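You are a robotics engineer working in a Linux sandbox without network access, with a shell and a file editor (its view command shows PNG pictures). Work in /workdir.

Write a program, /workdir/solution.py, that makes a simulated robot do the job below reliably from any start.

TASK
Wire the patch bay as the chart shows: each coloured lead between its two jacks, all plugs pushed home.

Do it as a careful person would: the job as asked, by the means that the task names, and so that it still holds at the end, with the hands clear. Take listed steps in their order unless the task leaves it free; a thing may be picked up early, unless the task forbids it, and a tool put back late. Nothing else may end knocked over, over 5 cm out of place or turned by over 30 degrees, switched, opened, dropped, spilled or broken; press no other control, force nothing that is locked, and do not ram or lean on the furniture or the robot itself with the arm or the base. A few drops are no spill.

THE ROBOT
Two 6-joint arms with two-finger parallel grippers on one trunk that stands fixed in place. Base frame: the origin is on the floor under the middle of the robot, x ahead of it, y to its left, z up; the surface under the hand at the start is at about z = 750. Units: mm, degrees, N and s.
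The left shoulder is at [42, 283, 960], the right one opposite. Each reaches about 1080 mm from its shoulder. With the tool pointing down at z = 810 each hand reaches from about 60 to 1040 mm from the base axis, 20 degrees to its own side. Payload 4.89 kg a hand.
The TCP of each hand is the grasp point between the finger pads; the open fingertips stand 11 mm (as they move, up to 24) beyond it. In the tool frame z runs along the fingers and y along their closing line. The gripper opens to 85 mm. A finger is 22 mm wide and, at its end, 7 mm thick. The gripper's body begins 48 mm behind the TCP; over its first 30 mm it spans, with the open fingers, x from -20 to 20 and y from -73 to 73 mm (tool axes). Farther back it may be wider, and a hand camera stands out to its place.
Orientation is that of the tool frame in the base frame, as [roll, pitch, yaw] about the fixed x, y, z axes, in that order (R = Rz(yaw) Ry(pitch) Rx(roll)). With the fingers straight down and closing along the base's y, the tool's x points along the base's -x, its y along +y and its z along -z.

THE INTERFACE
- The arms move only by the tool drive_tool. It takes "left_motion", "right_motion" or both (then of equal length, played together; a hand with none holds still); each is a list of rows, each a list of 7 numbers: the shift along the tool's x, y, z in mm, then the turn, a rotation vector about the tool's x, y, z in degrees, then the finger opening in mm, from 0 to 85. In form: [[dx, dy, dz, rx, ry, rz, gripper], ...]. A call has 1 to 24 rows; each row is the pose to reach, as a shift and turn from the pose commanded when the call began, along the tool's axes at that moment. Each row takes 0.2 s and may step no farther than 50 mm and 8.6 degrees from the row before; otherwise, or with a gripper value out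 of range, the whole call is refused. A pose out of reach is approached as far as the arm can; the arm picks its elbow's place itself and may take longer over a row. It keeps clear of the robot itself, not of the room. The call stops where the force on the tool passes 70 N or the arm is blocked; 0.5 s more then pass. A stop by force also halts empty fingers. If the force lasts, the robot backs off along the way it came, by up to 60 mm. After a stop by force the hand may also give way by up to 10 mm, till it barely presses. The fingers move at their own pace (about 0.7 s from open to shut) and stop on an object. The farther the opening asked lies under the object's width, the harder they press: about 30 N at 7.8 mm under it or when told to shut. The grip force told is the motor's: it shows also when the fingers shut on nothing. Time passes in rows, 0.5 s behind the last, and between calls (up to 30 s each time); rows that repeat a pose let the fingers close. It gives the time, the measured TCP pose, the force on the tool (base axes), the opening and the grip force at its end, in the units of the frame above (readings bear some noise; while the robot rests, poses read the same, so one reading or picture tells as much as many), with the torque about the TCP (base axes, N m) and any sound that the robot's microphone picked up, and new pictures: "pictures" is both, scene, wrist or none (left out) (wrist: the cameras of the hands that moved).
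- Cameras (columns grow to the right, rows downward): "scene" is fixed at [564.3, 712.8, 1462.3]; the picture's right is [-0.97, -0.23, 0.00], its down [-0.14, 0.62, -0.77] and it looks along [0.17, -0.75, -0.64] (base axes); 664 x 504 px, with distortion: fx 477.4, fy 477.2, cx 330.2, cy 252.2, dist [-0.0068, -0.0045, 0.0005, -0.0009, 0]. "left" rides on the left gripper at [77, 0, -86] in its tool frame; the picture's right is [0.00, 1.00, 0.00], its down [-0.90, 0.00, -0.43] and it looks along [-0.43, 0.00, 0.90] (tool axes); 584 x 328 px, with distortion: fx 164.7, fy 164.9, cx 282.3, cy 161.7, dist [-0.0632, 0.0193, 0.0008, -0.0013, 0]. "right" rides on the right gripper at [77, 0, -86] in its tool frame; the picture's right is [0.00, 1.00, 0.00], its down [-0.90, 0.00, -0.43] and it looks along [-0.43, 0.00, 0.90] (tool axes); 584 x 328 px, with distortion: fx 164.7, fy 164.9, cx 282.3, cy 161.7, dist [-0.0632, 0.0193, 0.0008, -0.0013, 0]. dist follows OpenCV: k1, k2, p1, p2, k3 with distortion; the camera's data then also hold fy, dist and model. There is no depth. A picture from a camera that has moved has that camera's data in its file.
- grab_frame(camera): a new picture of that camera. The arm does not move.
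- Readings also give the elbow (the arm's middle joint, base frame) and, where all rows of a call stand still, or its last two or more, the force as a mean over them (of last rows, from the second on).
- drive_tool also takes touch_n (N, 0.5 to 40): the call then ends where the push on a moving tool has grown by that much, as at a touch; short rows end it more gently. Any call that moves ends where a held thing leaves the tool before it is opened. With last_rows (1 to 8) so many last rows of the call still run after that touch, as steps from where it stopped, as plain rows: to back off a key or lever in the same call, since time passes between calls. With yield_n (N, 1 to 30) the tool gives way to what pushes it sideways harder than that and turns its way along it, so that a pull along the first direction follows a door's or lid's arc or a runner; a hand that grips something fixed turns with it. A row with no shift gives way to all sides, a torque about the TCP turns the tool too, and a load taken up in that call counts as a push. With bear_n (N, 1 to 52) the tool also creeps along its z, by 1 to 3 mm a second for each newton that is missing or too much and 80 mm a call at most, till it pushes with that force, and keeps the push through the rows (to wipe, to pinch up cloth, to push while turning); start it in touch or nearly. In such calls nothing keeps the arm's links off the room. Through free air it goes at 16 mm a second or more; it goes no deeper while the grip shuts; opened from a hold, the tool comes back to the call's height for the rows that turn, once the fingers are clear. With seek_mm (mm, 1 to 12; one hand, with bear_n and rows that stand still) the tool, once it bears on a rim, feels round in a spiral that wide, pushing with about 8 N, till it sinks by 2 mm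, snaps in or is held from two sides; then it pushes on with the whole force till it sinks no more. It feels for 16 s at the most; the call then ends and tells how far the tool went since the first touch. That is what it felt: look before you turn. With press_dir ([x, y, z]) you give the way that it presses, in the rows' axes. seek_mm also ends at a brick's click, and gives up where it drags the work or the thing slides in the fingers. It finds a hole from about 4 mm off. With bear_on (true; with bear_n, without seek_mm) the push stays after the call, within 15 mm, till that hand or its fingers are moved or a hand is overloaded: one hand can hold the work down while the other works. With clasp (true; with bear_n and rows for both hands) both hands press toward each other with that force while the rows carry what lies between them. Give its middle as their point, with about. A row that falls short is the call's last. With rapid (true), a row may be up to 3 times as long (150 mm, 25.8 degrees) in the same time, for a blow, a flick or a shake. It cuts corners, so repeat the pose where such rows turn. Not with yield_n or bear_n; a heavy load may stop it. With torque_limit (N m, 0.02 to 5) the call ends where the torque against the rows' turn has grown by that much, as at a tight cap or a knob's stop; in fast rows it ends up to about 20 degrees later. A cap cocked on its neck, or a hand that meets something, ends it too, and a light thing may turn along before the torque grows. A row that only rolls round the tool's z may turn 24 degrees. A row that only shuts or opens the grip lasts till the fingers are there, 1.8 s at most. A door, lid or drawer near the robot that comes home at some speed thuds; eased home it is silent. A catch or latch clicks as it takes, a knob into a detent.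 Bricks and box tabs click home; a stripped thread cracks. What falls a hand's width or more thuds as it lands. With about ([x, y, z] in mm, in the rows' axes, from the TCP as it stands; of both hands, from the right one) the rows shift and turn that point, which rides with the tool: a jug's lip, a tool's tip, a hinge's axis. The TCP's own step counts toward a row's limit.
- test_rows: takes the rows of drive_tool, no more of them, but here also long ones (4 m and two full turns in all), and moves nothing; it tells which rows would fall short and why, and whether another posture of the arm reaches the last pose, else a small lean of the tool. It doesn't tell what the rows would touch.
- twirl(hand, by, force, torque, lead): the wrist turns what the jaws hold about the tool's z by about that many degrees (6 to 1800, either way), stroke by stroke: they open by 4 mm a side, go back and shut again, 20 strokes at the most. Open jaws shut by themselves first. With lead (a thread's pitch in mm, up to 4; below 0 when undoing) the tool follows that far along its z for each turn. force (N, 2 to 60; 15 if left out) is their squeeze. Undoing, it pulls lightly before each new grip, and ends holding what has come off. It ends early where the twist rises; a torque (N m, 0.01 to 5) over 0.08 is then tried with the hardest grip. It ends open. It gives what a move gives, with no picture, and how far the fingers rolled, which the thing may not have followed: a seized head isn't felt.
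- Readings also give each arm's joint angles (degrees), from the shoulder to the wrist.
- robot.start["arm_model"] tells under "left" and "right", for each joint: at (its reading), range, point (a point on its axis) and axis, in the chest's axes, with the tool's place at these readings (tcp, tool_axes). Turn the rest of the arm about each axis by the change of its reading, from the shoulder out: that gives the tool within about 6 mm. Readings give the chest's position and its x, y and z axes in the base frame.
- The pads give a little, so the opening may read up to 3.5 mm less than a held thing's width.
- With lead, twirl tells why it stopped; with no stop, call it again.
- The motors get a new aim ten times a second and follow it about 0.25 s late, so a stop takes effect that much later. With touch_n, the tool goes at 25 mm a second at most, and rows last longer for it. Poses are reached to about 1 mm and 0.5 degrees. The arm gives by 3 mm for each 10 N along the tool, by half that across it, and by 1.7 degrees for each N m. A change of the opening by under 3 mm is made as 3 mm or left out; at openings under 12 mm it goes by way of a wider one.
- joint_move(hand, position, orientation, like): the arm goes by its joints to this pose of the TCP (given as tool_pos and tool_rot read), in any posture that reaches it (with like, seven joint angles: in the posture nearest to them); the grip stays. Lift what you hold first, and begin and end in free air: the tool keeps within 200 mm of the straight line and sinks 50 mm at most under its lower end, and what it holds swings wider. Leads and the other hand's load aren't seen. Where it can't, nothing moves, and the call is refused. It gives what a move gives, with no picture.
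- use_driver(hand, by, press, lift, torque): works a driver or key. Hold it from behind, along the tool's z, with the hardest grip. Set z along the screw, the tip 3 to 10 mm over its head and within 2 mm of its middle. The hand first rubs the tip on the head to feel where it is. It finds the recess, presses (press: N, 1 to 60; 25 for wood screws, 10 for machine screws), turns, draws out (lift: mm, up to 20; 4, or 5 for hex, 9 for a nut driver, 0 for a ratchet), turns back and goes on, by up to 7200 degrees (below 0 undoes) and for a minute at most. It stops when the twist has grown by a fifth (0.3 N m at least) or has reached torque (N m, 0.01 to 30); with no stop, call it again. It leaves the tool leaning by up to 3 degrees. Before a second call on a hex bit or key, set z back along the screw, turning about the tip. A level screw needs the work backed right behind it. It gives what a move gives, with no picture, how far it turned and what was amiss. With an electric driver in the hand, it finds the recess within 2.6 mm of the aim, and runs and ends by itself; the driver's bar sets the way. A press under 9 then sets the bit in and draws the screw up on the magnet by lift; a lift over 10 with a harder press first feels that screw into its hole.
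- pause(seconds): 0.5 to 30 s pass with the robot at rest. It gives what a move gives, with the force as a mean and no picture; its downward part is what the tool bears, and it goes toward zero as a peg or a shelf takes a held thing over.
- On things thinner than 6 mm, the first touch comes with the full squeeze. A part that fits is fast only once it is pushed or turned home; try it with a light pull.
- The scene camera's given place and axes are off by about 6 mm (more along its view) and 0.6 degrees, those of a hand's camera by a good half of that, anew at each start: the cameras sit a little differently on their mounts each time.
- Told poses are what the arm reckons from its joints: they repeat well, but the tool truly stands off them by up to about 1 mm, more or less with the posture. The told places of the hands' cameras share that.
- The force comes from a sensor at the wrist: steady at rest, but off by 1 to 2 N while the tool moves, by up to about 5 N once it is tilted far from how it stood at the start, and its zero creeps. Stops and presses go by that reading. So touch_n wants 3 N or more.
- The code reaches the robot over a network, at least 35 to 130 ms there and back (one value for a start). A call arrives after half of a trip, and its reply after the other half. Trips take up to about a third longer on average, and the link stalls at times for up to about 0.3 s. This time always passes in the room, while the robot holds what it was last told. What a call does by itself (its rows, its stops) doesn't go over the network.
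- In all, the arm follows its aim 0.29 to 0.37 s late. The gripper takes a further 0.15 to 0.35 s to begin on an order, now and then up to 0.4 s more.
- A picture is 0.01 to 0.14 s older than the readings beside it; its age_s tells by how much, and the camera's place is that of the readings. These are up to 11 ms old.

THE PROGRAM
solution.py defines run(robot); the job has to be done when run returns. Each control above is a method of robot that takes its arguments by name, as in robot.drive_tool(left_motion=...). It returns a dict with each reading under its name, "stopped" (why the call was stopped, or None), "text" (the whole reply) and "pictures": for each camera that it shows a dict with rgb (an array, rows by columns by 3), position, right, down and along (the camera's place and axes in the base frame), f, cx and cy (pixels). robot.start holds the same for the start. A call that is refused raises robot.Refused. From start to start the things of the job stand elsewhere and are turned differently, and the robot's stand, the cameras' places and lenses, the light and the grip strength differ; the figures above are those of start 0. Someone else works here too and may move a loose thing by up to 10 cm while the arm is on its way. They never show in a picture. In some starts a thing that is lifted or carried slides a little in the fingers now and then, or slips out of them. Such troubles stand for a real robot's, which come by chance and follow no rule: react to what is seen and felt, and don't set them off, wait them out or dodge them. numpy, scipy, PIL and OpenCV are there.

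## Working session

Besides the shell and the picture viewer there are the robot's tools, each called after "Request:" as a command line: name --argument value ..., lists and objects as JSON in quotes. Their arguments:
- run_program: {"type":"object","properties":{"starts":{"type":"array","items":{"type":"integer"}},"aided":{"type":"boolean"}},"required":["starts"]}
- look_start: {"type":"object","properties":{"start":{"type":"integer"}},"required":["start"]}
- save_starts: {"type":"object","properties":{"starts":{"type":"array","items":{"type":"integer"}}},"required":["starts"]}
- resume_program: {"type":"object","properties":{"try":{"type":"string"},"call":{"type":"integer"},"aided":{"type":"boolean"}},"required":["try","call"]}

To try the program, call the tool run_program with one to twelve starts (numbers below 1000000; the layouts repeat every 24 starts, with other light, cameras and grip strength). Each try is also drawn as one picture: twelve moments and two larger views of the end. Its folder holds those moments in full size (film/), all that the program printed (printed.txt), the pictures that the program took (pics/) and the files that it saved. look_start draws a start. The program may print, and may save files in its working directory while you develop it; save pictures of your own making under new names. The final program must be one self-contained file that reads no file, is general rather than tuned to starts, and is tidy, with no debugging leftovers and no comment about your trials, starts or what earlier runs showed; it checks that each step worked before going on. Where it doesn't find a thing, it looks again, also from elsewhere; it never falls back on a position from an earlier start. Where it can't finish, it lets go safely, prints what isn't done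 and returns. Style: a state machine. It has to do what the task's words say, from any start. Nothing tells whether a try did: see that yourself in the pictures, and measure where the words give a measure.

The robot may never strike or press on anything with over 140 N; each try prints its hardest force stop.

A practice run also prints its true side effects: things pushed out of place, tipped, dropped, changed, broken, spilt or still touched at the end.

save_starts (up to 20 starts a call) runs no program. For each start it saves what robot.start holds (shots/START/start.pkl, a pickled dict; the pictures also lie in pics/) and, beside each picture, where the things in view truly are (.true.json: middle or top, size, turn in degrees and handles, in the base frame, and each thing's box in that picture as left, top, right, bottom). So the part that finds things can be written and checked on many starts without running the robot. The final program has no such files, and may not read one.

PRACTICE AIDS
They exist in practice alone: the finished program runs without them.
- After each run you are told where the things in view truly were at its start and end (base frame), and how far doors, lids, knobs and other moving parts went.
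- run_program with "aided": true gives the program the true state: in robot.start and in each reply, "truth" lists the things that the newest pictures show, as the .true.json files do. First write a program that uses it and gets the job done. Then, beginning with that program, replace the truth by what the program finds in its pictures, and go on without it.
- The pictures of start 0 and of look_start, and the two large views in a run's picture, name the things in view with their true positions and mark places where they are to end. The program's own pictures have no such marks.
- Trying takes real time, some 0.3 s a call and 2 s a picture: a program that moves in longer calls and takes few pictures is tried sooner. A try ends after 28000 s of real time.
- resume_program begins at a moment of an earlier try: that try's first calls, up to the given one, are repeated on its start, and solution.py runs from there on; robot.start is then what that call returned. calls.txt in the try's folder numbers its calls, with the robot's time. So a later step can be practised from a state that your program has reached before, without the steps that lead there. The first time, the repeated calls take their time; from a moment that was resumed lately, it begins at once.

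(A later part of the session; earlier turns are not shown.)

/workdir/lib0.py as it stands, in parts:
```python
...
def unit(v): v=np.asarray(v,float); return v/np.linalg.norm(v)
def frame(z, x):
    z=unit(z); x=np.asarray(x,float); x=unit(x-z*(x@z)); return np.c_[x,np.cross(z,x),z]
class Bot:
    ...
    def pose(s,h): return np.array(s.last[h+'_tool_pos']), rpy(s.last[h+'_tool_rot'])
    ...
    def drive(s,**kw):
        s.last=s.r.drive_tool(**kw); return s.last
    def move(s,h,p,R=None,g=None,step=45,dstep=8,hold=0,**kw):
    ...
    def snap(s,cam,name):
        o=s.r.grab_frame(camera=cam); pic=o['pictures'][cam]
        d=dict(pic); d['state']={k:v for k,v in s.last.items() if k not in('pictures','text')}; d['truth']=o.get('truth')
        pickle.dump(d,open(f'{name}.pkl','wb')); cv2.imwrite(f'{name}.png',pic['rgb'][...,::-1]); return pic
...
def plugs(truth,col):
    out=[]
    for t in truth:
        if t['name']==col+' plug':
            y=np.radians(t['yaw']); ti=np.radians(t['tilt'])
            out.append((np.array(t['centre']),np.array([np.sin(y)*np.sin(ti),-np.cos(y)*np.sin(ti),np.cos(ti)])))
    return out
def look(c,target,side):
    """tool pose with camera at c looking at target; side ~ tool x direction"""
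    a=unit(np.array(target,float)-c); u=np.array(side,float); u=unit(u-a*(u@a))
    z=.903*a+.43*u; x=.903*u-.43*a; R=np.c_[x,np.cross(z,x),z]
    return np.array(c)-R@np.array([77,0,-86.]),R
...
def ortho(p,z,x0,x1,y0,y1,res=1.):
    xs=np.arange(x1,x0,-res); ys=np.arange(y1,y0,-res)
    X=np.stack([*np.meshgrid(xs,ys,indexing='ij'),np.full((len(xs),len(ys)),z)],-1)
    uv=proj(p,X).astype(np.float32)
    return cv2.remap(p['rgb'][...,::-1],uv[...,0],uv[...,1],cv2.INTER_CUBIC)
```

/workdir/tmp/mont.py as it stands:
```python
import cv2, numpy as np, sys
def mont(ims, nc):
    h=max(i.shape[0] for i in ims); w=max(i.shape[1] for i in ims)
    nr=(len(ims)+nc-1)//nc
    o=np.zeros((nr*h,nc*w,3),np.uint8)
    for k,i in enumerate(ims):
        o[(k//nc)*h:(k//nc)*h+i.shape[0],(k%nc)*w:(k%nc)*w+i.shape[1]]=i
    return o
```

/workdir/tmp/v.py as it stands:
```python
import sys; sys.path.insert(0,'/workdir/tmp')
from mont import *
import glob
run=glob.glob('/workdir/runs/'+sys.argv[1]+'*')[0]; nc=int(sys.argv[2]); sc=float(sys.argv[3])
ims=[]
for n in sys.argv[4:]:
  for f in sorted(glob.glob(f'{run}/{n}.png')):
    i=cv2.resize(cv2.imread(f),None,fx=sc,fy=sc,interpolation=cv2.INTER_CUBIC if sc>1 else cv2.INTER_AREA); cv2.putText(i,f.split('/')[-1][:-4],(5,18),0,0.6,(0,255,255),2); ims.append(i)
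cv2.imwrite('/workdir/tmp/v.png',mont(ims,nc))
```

View /workdir/tmp/v.png

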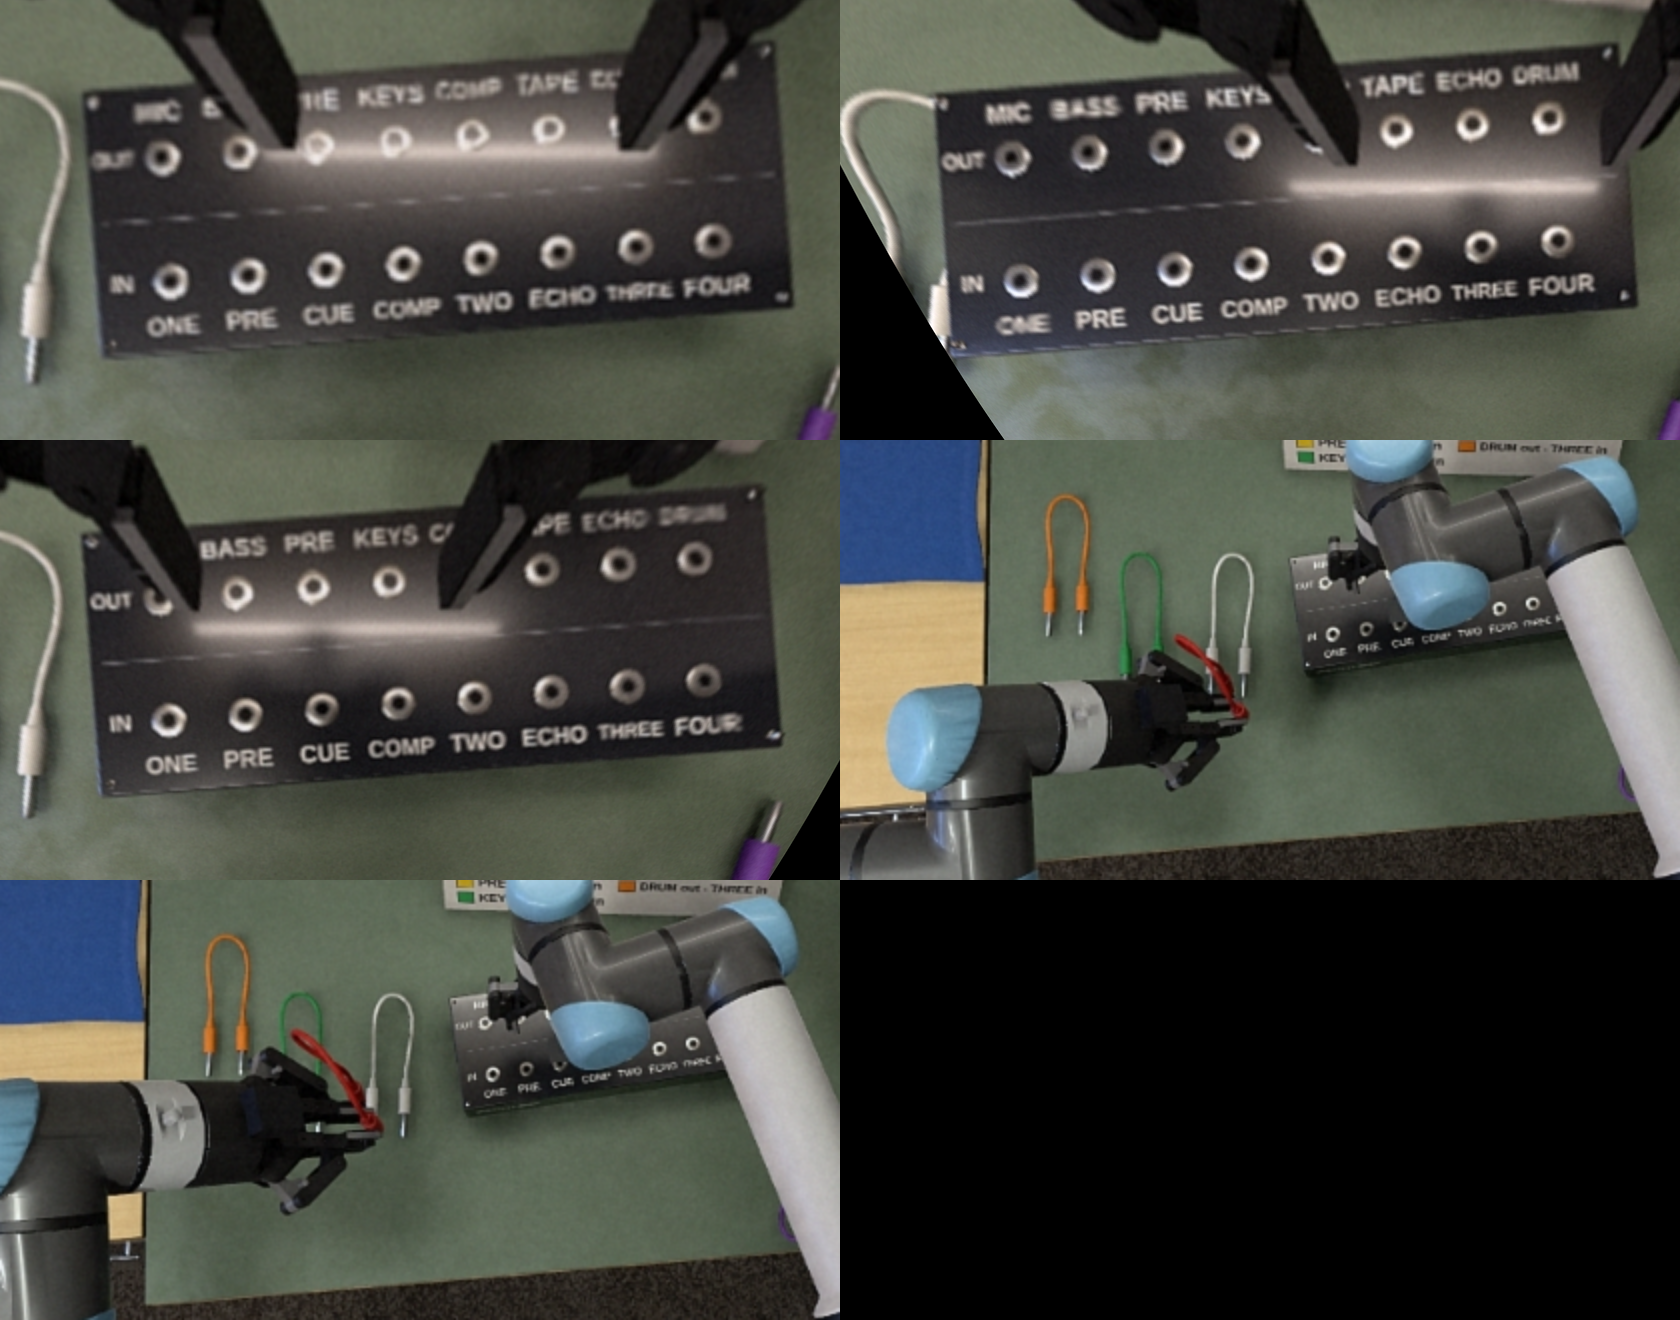

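```bash
cd /workdir; cat > solution.py <<'E'
import sys, os
sys.path.insert(0,'/workdir')
from lib0 import *
Z=np.array([0,0,1.])
def run(robot):
    b=Bot(robot); t0=time.time()
    def tr(n):
        o=robot.grab_frame(camera='right'); cv2.imwrite(n+'.png',o['pictures']['right']['rgb'][...,::-1])
        print(n,[(t['centre'],t.get('yaw'),t.get('tilt'),t.get('top_z')) for t in o['truth'] if 'red' in t['name']]); return o['truth']
    c,a=plugs(robot.start['truth'],'red')[0]; print(c,a)
    th=np.radians(50)
    R=frame(a*np.sin(th)-Z*np.cos(th), a*np.cos(th)+Z*np.sin(th))
    corner=c-9*a; corner[2]=751
    p=corner-R@np.array([-11,0,23.7])
    b.go('left',p+[0,0,120],R,g=30)
    b.move('left',p,R); 
    b.move('left',p,R,g=0,hold=5)
    b.move('left',p+[0,0,100],R,step=25)
    lean=unit([-.2,1,0]); L=np.pi/2-th
    R2=frame(-lean*np.sin(L)-Z*np.cos(L), lean*np.cos(L)-Z*np.sin(L))
    b.go('left',[680,120,1000],R2)
    b.go('right',*look([690,-140,930],[840,0,850],[0,0,-1]))
    c=plugs(tr('r0'),'red')[0][0]; off=b.pose('left')[0]-(c-37*Z); print(off)
    J=np.array([863.6,23.8,797])
    b.go('left',J+off+[0,0,100],R2); tr('r1')
    b.move('left',J+off+[0,0,50],R2); tr('r2')
    b.move('left',J+off+[0,0,8],R2); tr('r3'); b.snap('left','l3')
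    o=b.move('left',J+off+[0,0,-8],R2,touch_n=4); tr('r4')
    o=b.drive(left_motion=[[0,0,0,0,0,0,0]]*4,bear_n=20,seek_mm=5,press_dir=list(R2.T@-Z),pictures='none'); print(o['text']); tr('r5')
    b.snap('left','l5')
    p=b.pose('left')[0]
    b.move('left',p,R2,g=28,hold=3); tr('r6')
    b.move('left',p+lean*60+Z*10,R2,step=15); tr('r7')
    b.move('left',p+lean*150+Z*100,R2,step=25); tr('r8'); b.snap('left','l8')
    robot.pause(seconds=5); tr('r9')
    print(time.time()-t0)
E
```

```text
(no output)
```

Request:
run_program --starts '[14]' --aided true

```text
start 14: the program ran to its end; ended at 39 s after 28 calls; force stops 0; side effects: none; picture: runs/005_start14/film.png
truly, at the start (base frame, mm): red lead middle [644.0, 108.0, 762.0]; red plug middle [643.0, 201.0, 757.0], turned 169.0 degrees; red plug middle [682.0, 194.0, 757.0], turned 169.0 degrees; blue lead middle [875.0, -563.0, 762.0]; blue plug middle [967.0, -580.0, 757.0], turned 67.0 degrees; blue plug middle [952.0, -617.0, 757.0], turned 68.0 degrees; yellow lead middle [700.0, -507.0, 762.0]; yellow plug middle [791.0, -490.0, 757.0], turned 89.0 degrees; yellow plug middle [792.0, -530.0, 757.0], turned 89.0 degrees; green lead middle [882.0, 253.0, 762.0]; green plug middle [790.0, 235.0, 757.0], turned -91.0 degrees; green plug middle [790.0, 275.0, 757.0], turned -91.0 degrees; white lead middle [872.0, 140.0, 762.0]; white plug middle [779.0, 131.0, 757.0], turned -95.0 degrees; white plug middle [782.0, 170.0, 757.0], turned -95.0 degrees; purple lead middle [628.0, -338.0, 762.0]
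truly, at the end (base frame, mm): red lead middle [880.0, 15.0, 909.0]; red plug middle [865.0, 23.0, 809.0], turned -86.0 degrees; red plug middle [901.0, 36.0, 834.0], turned -99.0 degrees; blue lead middle [875.0, -563.0, 762.0]; blue plug middle [967.0, -580.0, 757.0], turned 67.0 degrees; blue plug middle [952.0, -617.0, 757.0], turned 68.0 degrees; yellow lead middle [700.0, -507.0, 762.0]; yellow plug middle [791.0, -490.0, 757.0], turned 89.0 degrees; yellow plug middle [792.0, -530.0, 757.0], turned 89.0 degrees; green lead middle [882.0, 253.0, 762.0]; green plug middle [790.0, 235.0, 757.0], turned -91.0 degrees; green plug middle [790.0, 275.0, 757.0], turned -91.0 degrees; white lead middle [872.0, 140.0, 762.0]; white plug middle [779.0, 131.0, 757.0], turned -95.0 degrees; white plug middle [782.0, 170.0, 757.0], turned -95.0 degrees; purple lead middle [628.0, -338.0, 762.0]
5, 2.1] w 13.7 27.7 None
r3 [([885.0, 31.0, 931.0], None, None, 978.0), ([864.0, 25.0, 841.0], -86.0, 1, None), ([897.0, 45.0, 838.0], -84.0, 14, None)]
move left [860.   41.  845.8] err [ 0.   0.3 12.5] 0.4 F [-4.3, -1.6, 2.4] w 13.7 27.8 stopped in row 1 (left hand): the force on the tool changed by as much as was asked; the commanded pose now lies on the row's line, as far along as the tool got
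r4 [([882.0, 29.0, 929.0], None, None, 976.0), ([864.0, 24.0, 838.0], -86.0, 1, None), ([896.0, 44.0, 838.0], -84.0, 14, None)]
time_s: 27.4
left_tool_pos: [861.6, 41.4, 827.1]
left_tool_rot: [179.4, 44.8, 101.8]
left_ft_force: [-4.1, -0.6, 5.0]
left_mean force: [-4.49, -0.59, 9.46]
left_ft_torque: [0.26, -0.52, 0.56]
left_gripper_width: 13.7
left_grasp_force: 27.8
left_joint angles: [5.8, 57.9, 0.0, 65.8, 141.1, 48.1, -65.4]
left_elbow: [416.9, 377.2, 1186.0]
right_tool_pos: [773.4, -62.3, 920.0]
right_tool_rot: [-179.9, 43.1, -137.0]
right_ft_force: [-1.0, -1.2, -0.7]
right_mean force: [-0.55, -1.19, -1.06]
right_ft_torque: [0.2, -0.18, 0.02]
right_gripper_width: 85.1
right_grasp_force: 0.0
right_joint angles: [10.4, 37.4, 0.0, 94.8, 170.5, 68.5, -25.0]
right_elbow: [312.0, -366.0, 1298.1]
left joints allow a turn about the tool's z of: [110.0, -240.0]
the left tool went since the first touch: [0.8, -0.1, -21.3]
chest position: [0.0, -0.0, 960.0]
chest axes: [[1.0, 0.0, 0.0001], [0.0, 1.0, 0.0], [-0.0001, 0.0, 1.0]]
heard: snap
stopped in row 4 (left hand): it sank and bears again, or is held from two sides; the commanded pose is now the measured one
r5 [([880.0, 15.0, 909.0], None, None, 955.0), ([865.0, 23.0, 809.0], -86.0, 0, None), ([901.0, 36.0, 834.0], -97.0, 31, None)]
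move left [861.6  41.4 827.1] err [0.4 0.5 0.1] 0.3 F [-4.6, -0.8, 3.3] w 27.7 0.1 None
r6 [([880.0, 15.0, 909.0], None, None, 955.0), ([865.0, 23.0, 809.0], -86.0, 0, None), ([901.0, 36.0, 834.0], -99.0, 31, None)]
move left [849.8 100.2 837.1] err [-0.5 -1.1 -0.1] 0.3 F [-5.0, -0.7, 1.7] w 27.7 0.0 None
r7 [([880.0, 15.0, 909.0], None, None, 955.0), ([865.0, 23.0, 809.0], -86.0, 0, None), ([901.0, 36.0, 834.0], -99.0, 31, None)]
move left [832.2 188.5 927.1] err [-0.8  0.5 -0.7] 0.3 F [-5.2, -0.6, 1.8] w 27.7 0.1 None
r8 [([880.0, 15.0, 909.0], None, None, 955.0), ([865.0, 23.0, 809.0], -86.0, 0, None), ([901.0, 36.0, 834.0], -99.0, 31, None)]
r9 [([880.0, 15.0, 909.0], None, None, 955.0), ([865.0, 23.0, 809.0], -86.0, 0, None), ([901.0, 36.0, 834.0], -99.0, 31, None)]
30.53555941581726
```

```bash
cd /workdir; python3 tmp/v.py 005 3 1 'r[1-9]' 'l?'
```

```text
(no output)
```

View /workdir/tmp/v.png

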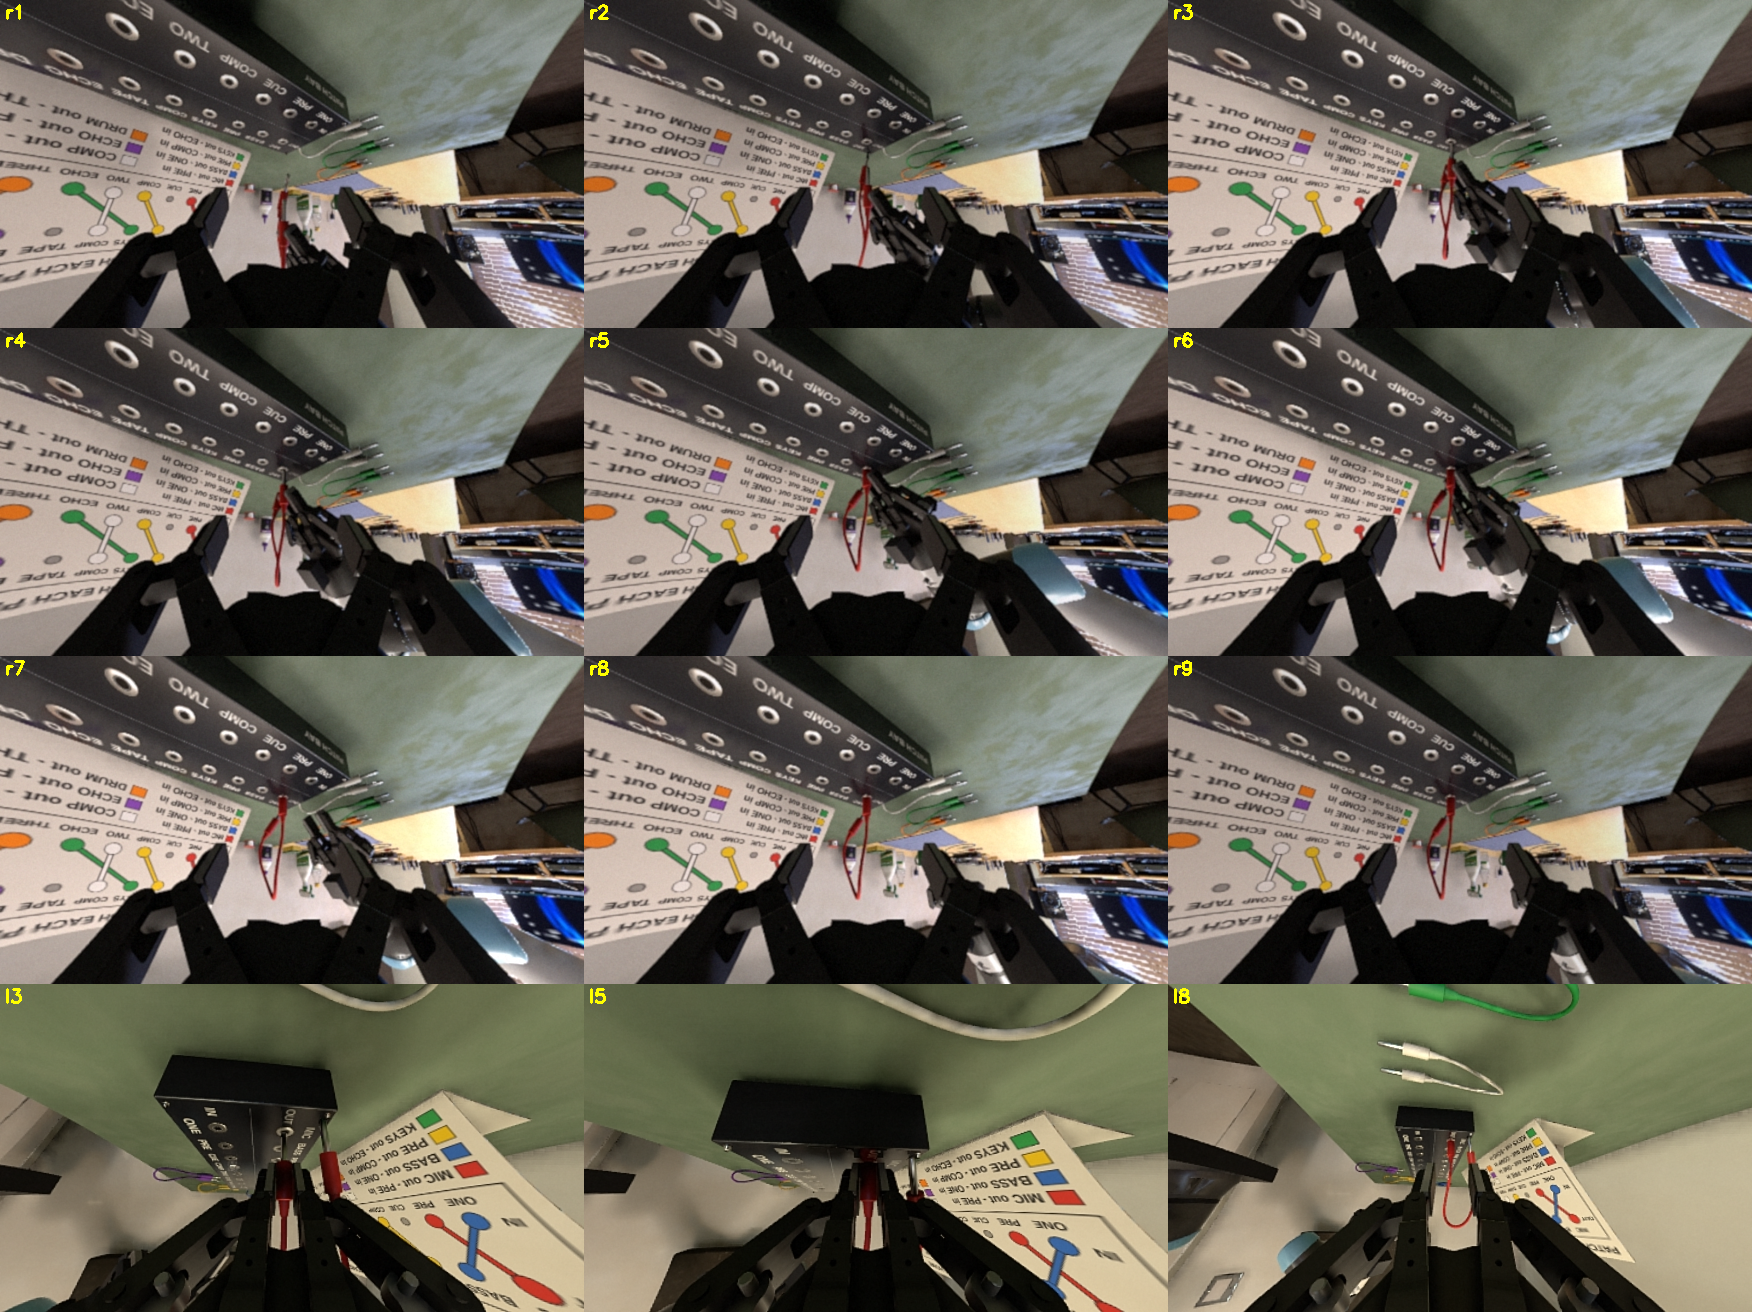

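```bash
cd /workdir
python3 -c "
from lib0 import *
import sys; sys.path.insert(0,'tmp')
from mont import *
ims=[]
for s in range(24):
    p=pickle.load(open(f'shots/{s}/start.pkl','rb'))['pictures']['scene']
    i=ortho(p,750,500,1400,-900,600,3.)
    for x in range(600,1400,200): cv2.line(i,(0,int((1400-x)/3)),(8,int((1400-x)/3)),(0,255,255),1)
    for y in range(-800,600,200): cv2.line(i,(int((600-y)/3),292),(int((600-y)/3),300),(0,255,255),1)
    cv2.putText(i,str(s),(15,25),0,0.8,(0,255,255),2); ims.append(i)
cv2.imwrite('tmp/v.png',mont(ims,4))
"
```

```text
(no output)
```

View /workdir/tmp/v.png

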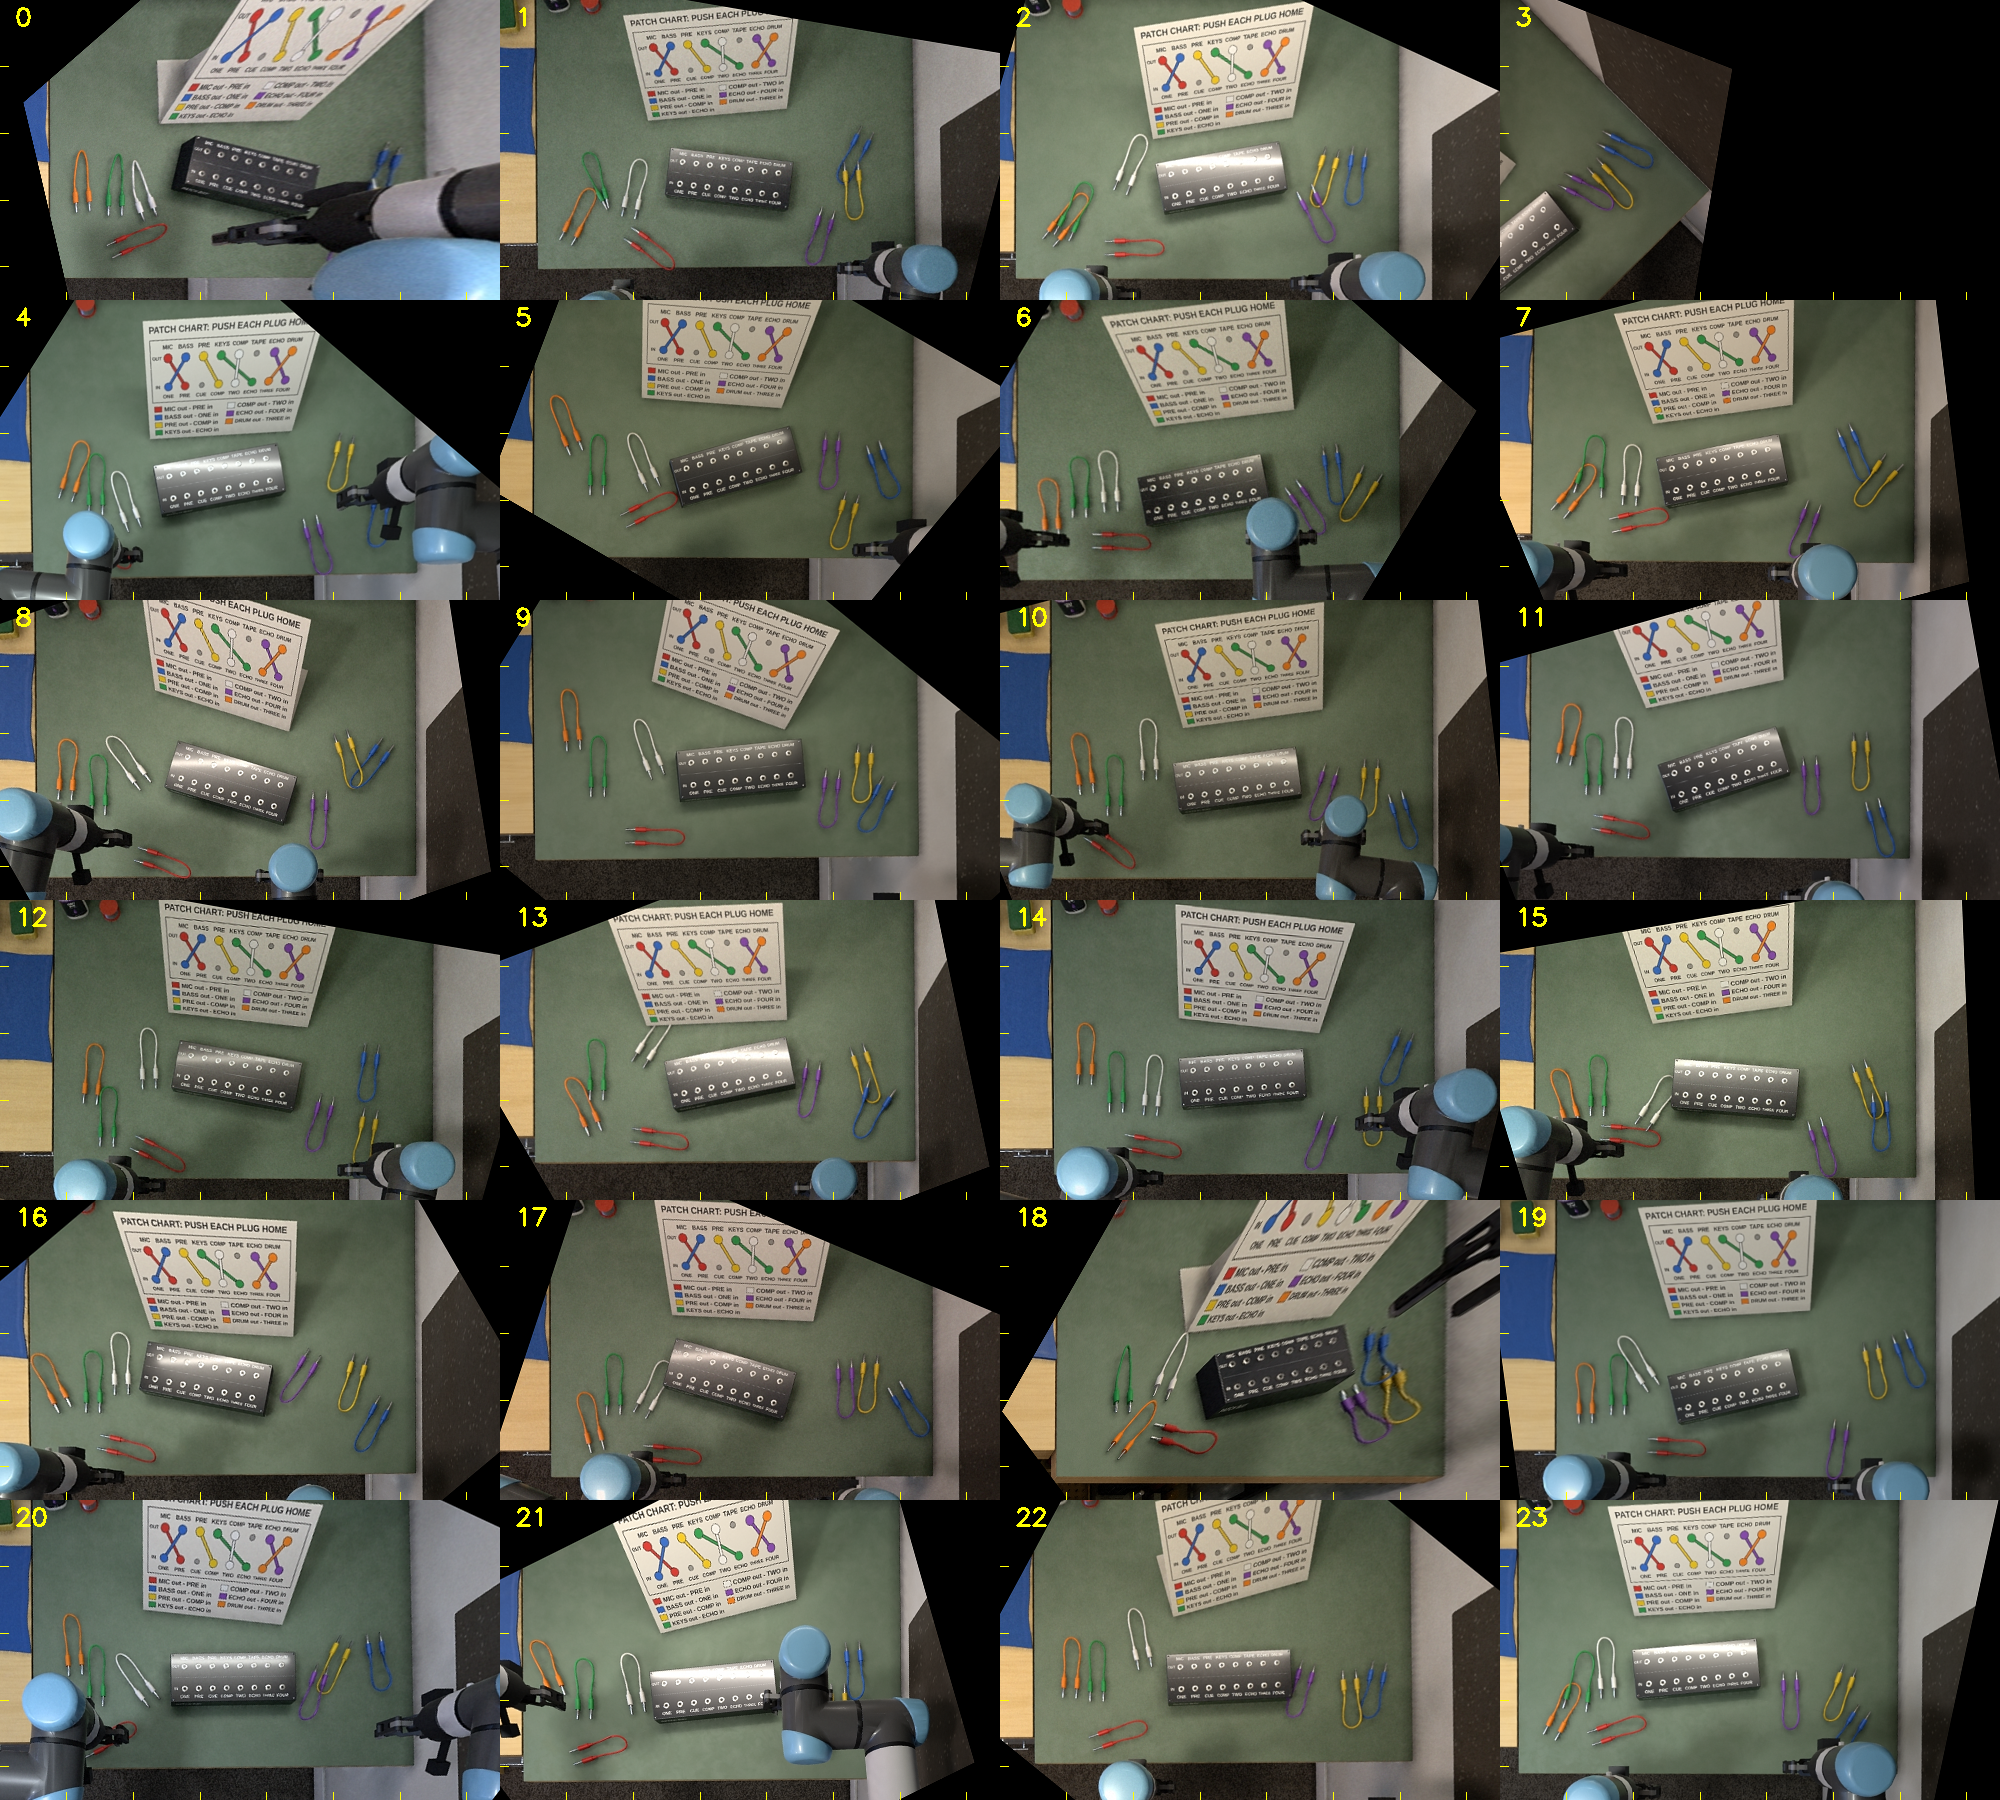

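```bash
cd /workdir; python3 -c "
from lib0 import *
import json
for s in range(24):
    st=pickle.load(open(f'shots/{s}/start.pkl','rb')); p=st['pictures']['scene']
    d=json.load(open(f'shots/{s}/pics/000_scene.true.json'))['things']
    print(s,p['position'].round(),p['along'].round(2),round(p['f']),st['left_tool_pos'],st['left_tool_rot'][2],st['right_tool_pos'],st['right_tool_rot'][2],plugs(d,'blue')[1][0],plugs(d,'red')[1][0],round(st['pictures']['left']['f']))
st=pickle.load(open(f'shots/3/start.pkl','rb'));print(st['text'])
import sys; sys.path.insert(0,'tmp')
from mont import *
cv2.imwrite('tmp/v.png',mont([cv2.imread(f'shots/{s}/pics/000_{c}.png') for s in (3,10) for c in ('left','right')],2))
"
```

```text
0 [ 564.  713. 1462.] [ 0.17 -0.75 -0.64] 477 [635.5, 207.6, 1040.4] 180.0 [558.4, -324.2, 1050.4] 180.0 [ 927. -591.  757.] [681. 249. 757.] 165
1 [ 606.  -51. 1929.] [ 0.12 -0.02 -0.99] 519 [543.3, 136.6, 1060.8] 180.0 [613.5, -383.3, 1040.2] 180.0 [ 989. -506.  757.] [722. 180. 757.] 165
2 [ 516.   44. 1909.] [ 0.21 -0.1  -0.97] 519 [521.4, 207.5, 1084.4] -179.9 [544.0, -238.8, 1095.0] 180.0 [ 923. -490.  757.] [681. 244. 757.] 165
3 [ 555.  131. 1890.] [ 0.05  0.34 -0.94] 519 [207.9, 914.3, 1049.4] -180.0 [473.8, 23.6, 1056.9] 180.0 [981. 266. 757.] [265. 666. 757.] 165
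4 [ 459.  115. 1905.] [ 0.17 -0.14 -0.98] 508 [587.0, 227.9, 1012.3] -180.0 [688.5, -321.2, 1067.8] -180.0 [ 783. -558.  757.] [697. 309. 757.] 165
5 [ 597.  136. 1916.] [ 0.28 -0.16 -0.95] 649 [531.1, 179.5, 1118.2] -180.0 [626.2, -338.2, 1109.0] -180.0 [ 940. -552.  757.] [761. 202. 757.] 165
6 [ 586. -306. 1879.] [ 0.15  0.25 -0.96] 505 [657.8, 262.4, 1046.9] 180.0 [659.3, -261.6, 1047.7] 180.0 [ 936. -411.  757.] [705. 280. 757.] 165
7 [ 568. -174. 1915.] [ 0.24  0.06 -0.97] 597 [582.8, 160.1, 1084.5] -180.0 [578.8, -271.2, 1113.2] -180.0 [1004. -462.  757.] [752. 228. 757.] 165
8 [ 490. -232. 1910.] [ 0.3   0.1  -0.95] 561 [621.9, 143.2, 1075.6] 180.0 [547.1, -257.5, 1035.3] -180.0 [ 930. -557.  757.] [647. 152. 757.] 165
9 [ 552.  151. 2052.] [ 0.18 -0.15 -0.97] 572 [418.2, 566.6, 1124.1] 180.0 [471.9, -302.2, 1111.3] -180.0 [ 807. -560.  757.] [707. 188. 757.] 165
10 [ 405. -235. 2255.] [ 0.27  0.07 -0.96] 674 [652.2, 242.8, 1024.1] 180.0 [620.6, -358.9, 1060.1] -180.0 [ 796. -610.  757.] [704. 293. 757.] 165
11 [ 592. -196. 1940.] [ 0.15  0.04 -0.99] 530 [621.2, 234.9, 1053.0] -179.9 [531.7, -311.3, 1100.7] -180.0 [ 767. -559.  757.] [737. 266. 757.] 165
12 [ 544.  -77. 1900.] [ 0.15 -0.03 -0.99] 505 [548.2, 118.4, 1099.2] -180.0 [582.5, -395.3, 1020.2] -179.8 [ 936. -526.  757.] [681. 162. 757.] 165
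13 [ 446. -283. 1993.] [ 0.3   0.11 -0.95] 646 [421.5, 560.3, 1115.3] -180.0 [512.6, -353.2, 1013.6] 180.0 [ 801. -566.  760.] [715. 163. 757.] 165
14 [ 517.  -44. 1940.] [ 0.23 -0.02 -0.97] 498 [543.5, 137.3, 1117.1] -180.0 [652.6, -398.4, 1094.2] -180.0 [ 952. -617.  757.] [682. 194. 757.] 165
15 [ 519. -159. 1884.] [ 0.21  0.04 -0.98] 556 [611.3, 187.3, 1043.8] 179.9 [505.3, -241.8, 1101.4] 179.9 [ 789. -557.  757.] [723. 256. 757.] 165
16 [ 483. -276. 1919.] [ 0.19  0.16 -0.97] 475 [540.8, 147.9, 1046.6] -180.0 [469.3, -305.7, 1113.6] 180.0 [ 748. -558.  757.] [680. 248. 757.] 165
17 [ 549. -127. 1901.] [ 0.12 -0.05 -0.99] 510 [557.1, 61.8, 1075.9] 180.0 [504.5, -344.1, 1010.7] -180.0 [ 823. -613.  757.] [660. 131. 757.] 165
18 [  42.  843. 1446.] [ 0.53 -0.71 -0.46] 674 [551.2, 102.3, 1107.5] -180.0 [571.4, -450.7, 1050.0] 180.0 [ 964. -500.  757.] [709. 128. 757.] 165
19 [ 547. -210. 1943.] [ 0.19  0.   -0.98] 515 [553.3, 86.8, 1079.3] 180.0 [541.7, -395.5, 1095.1] 179.9 [ 975. -614.  757.] [681. 128. 757.] 165
20 [ 487.   89. 1875.] [ 0.27 -0.13 -0.95] 466 [636.5, 242.8, 1101.6] -180.0 [646.1, -386.0, 1109.8] -179.9 [ 985. -551.  757.] [704. 324. 757.] 165
21 [ 446. -232. 1851.] [ 0.28  0.14 -0.95] 562 [711.9, 312.6, 1021.5] 180.0 [694.6, -269.2, 1033.9] 180.0 [ 945. -473.  757.] [668. 366. 757.] 165
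22 [ 533.   71. 1871.] [ 0.22 -0.18 -0.96] 489 [541.7, 143.4, 1052.9] -180.0 [467.1, -310.3, 1086.4] -179.9 [ 880. -559.  757.] [709. 295. 757.] 165
23 [ 597.  -43. 1903.] [ 0.24 -0.02 -0.97] 559 [541.4, 145.6, 1051.1] -180.0 [593.1, -253.3, 1092.0] -179.9 [ 728. -492.  757.] [705. 301. 757.] 165
time_s: 0.0
left_tool_pos: [207.9, 914.3, 1049.4]
left_tool_rot: [-179.9, 0.0, -180.0]
left_ft_force: [0.0, 0.0, 0.0]
left_ft_torque: [0.0, 0.0, 0.0]
left_gripper_width: 85.3
left_grasp_force: 0.0
left_joint angles: [-88.4, 2.4, 0.0, 101.4, 103.7, 90.0, -88.4]
left_elbow: [68.1, 437.0, 1385.0]
right_tool_pos: [473.8, 23.6, 1056.9]
right_tool_rot: [-180.0, 0.1, 180.0]
right_ft_force: [0.0, 0.0, 0.0]
right_ft_torque: [0.0, 0.0, 0.0]
right_gripper_width: 85.3
right_grasp_force: 0.1
right_joint angles: [34.2, 14.5, 0.0, 86.2, 100.7, 90.0, 34.2]
right_elbow: [143.9, -355.0, 1371.9]
chest position: [-0.1, 0.0, 960.1]
chest axes: [[1.0, -0.0002, 0.0], [0.0002, 1.0, 0.0], [0.0, 0.0, 1.0]]
```

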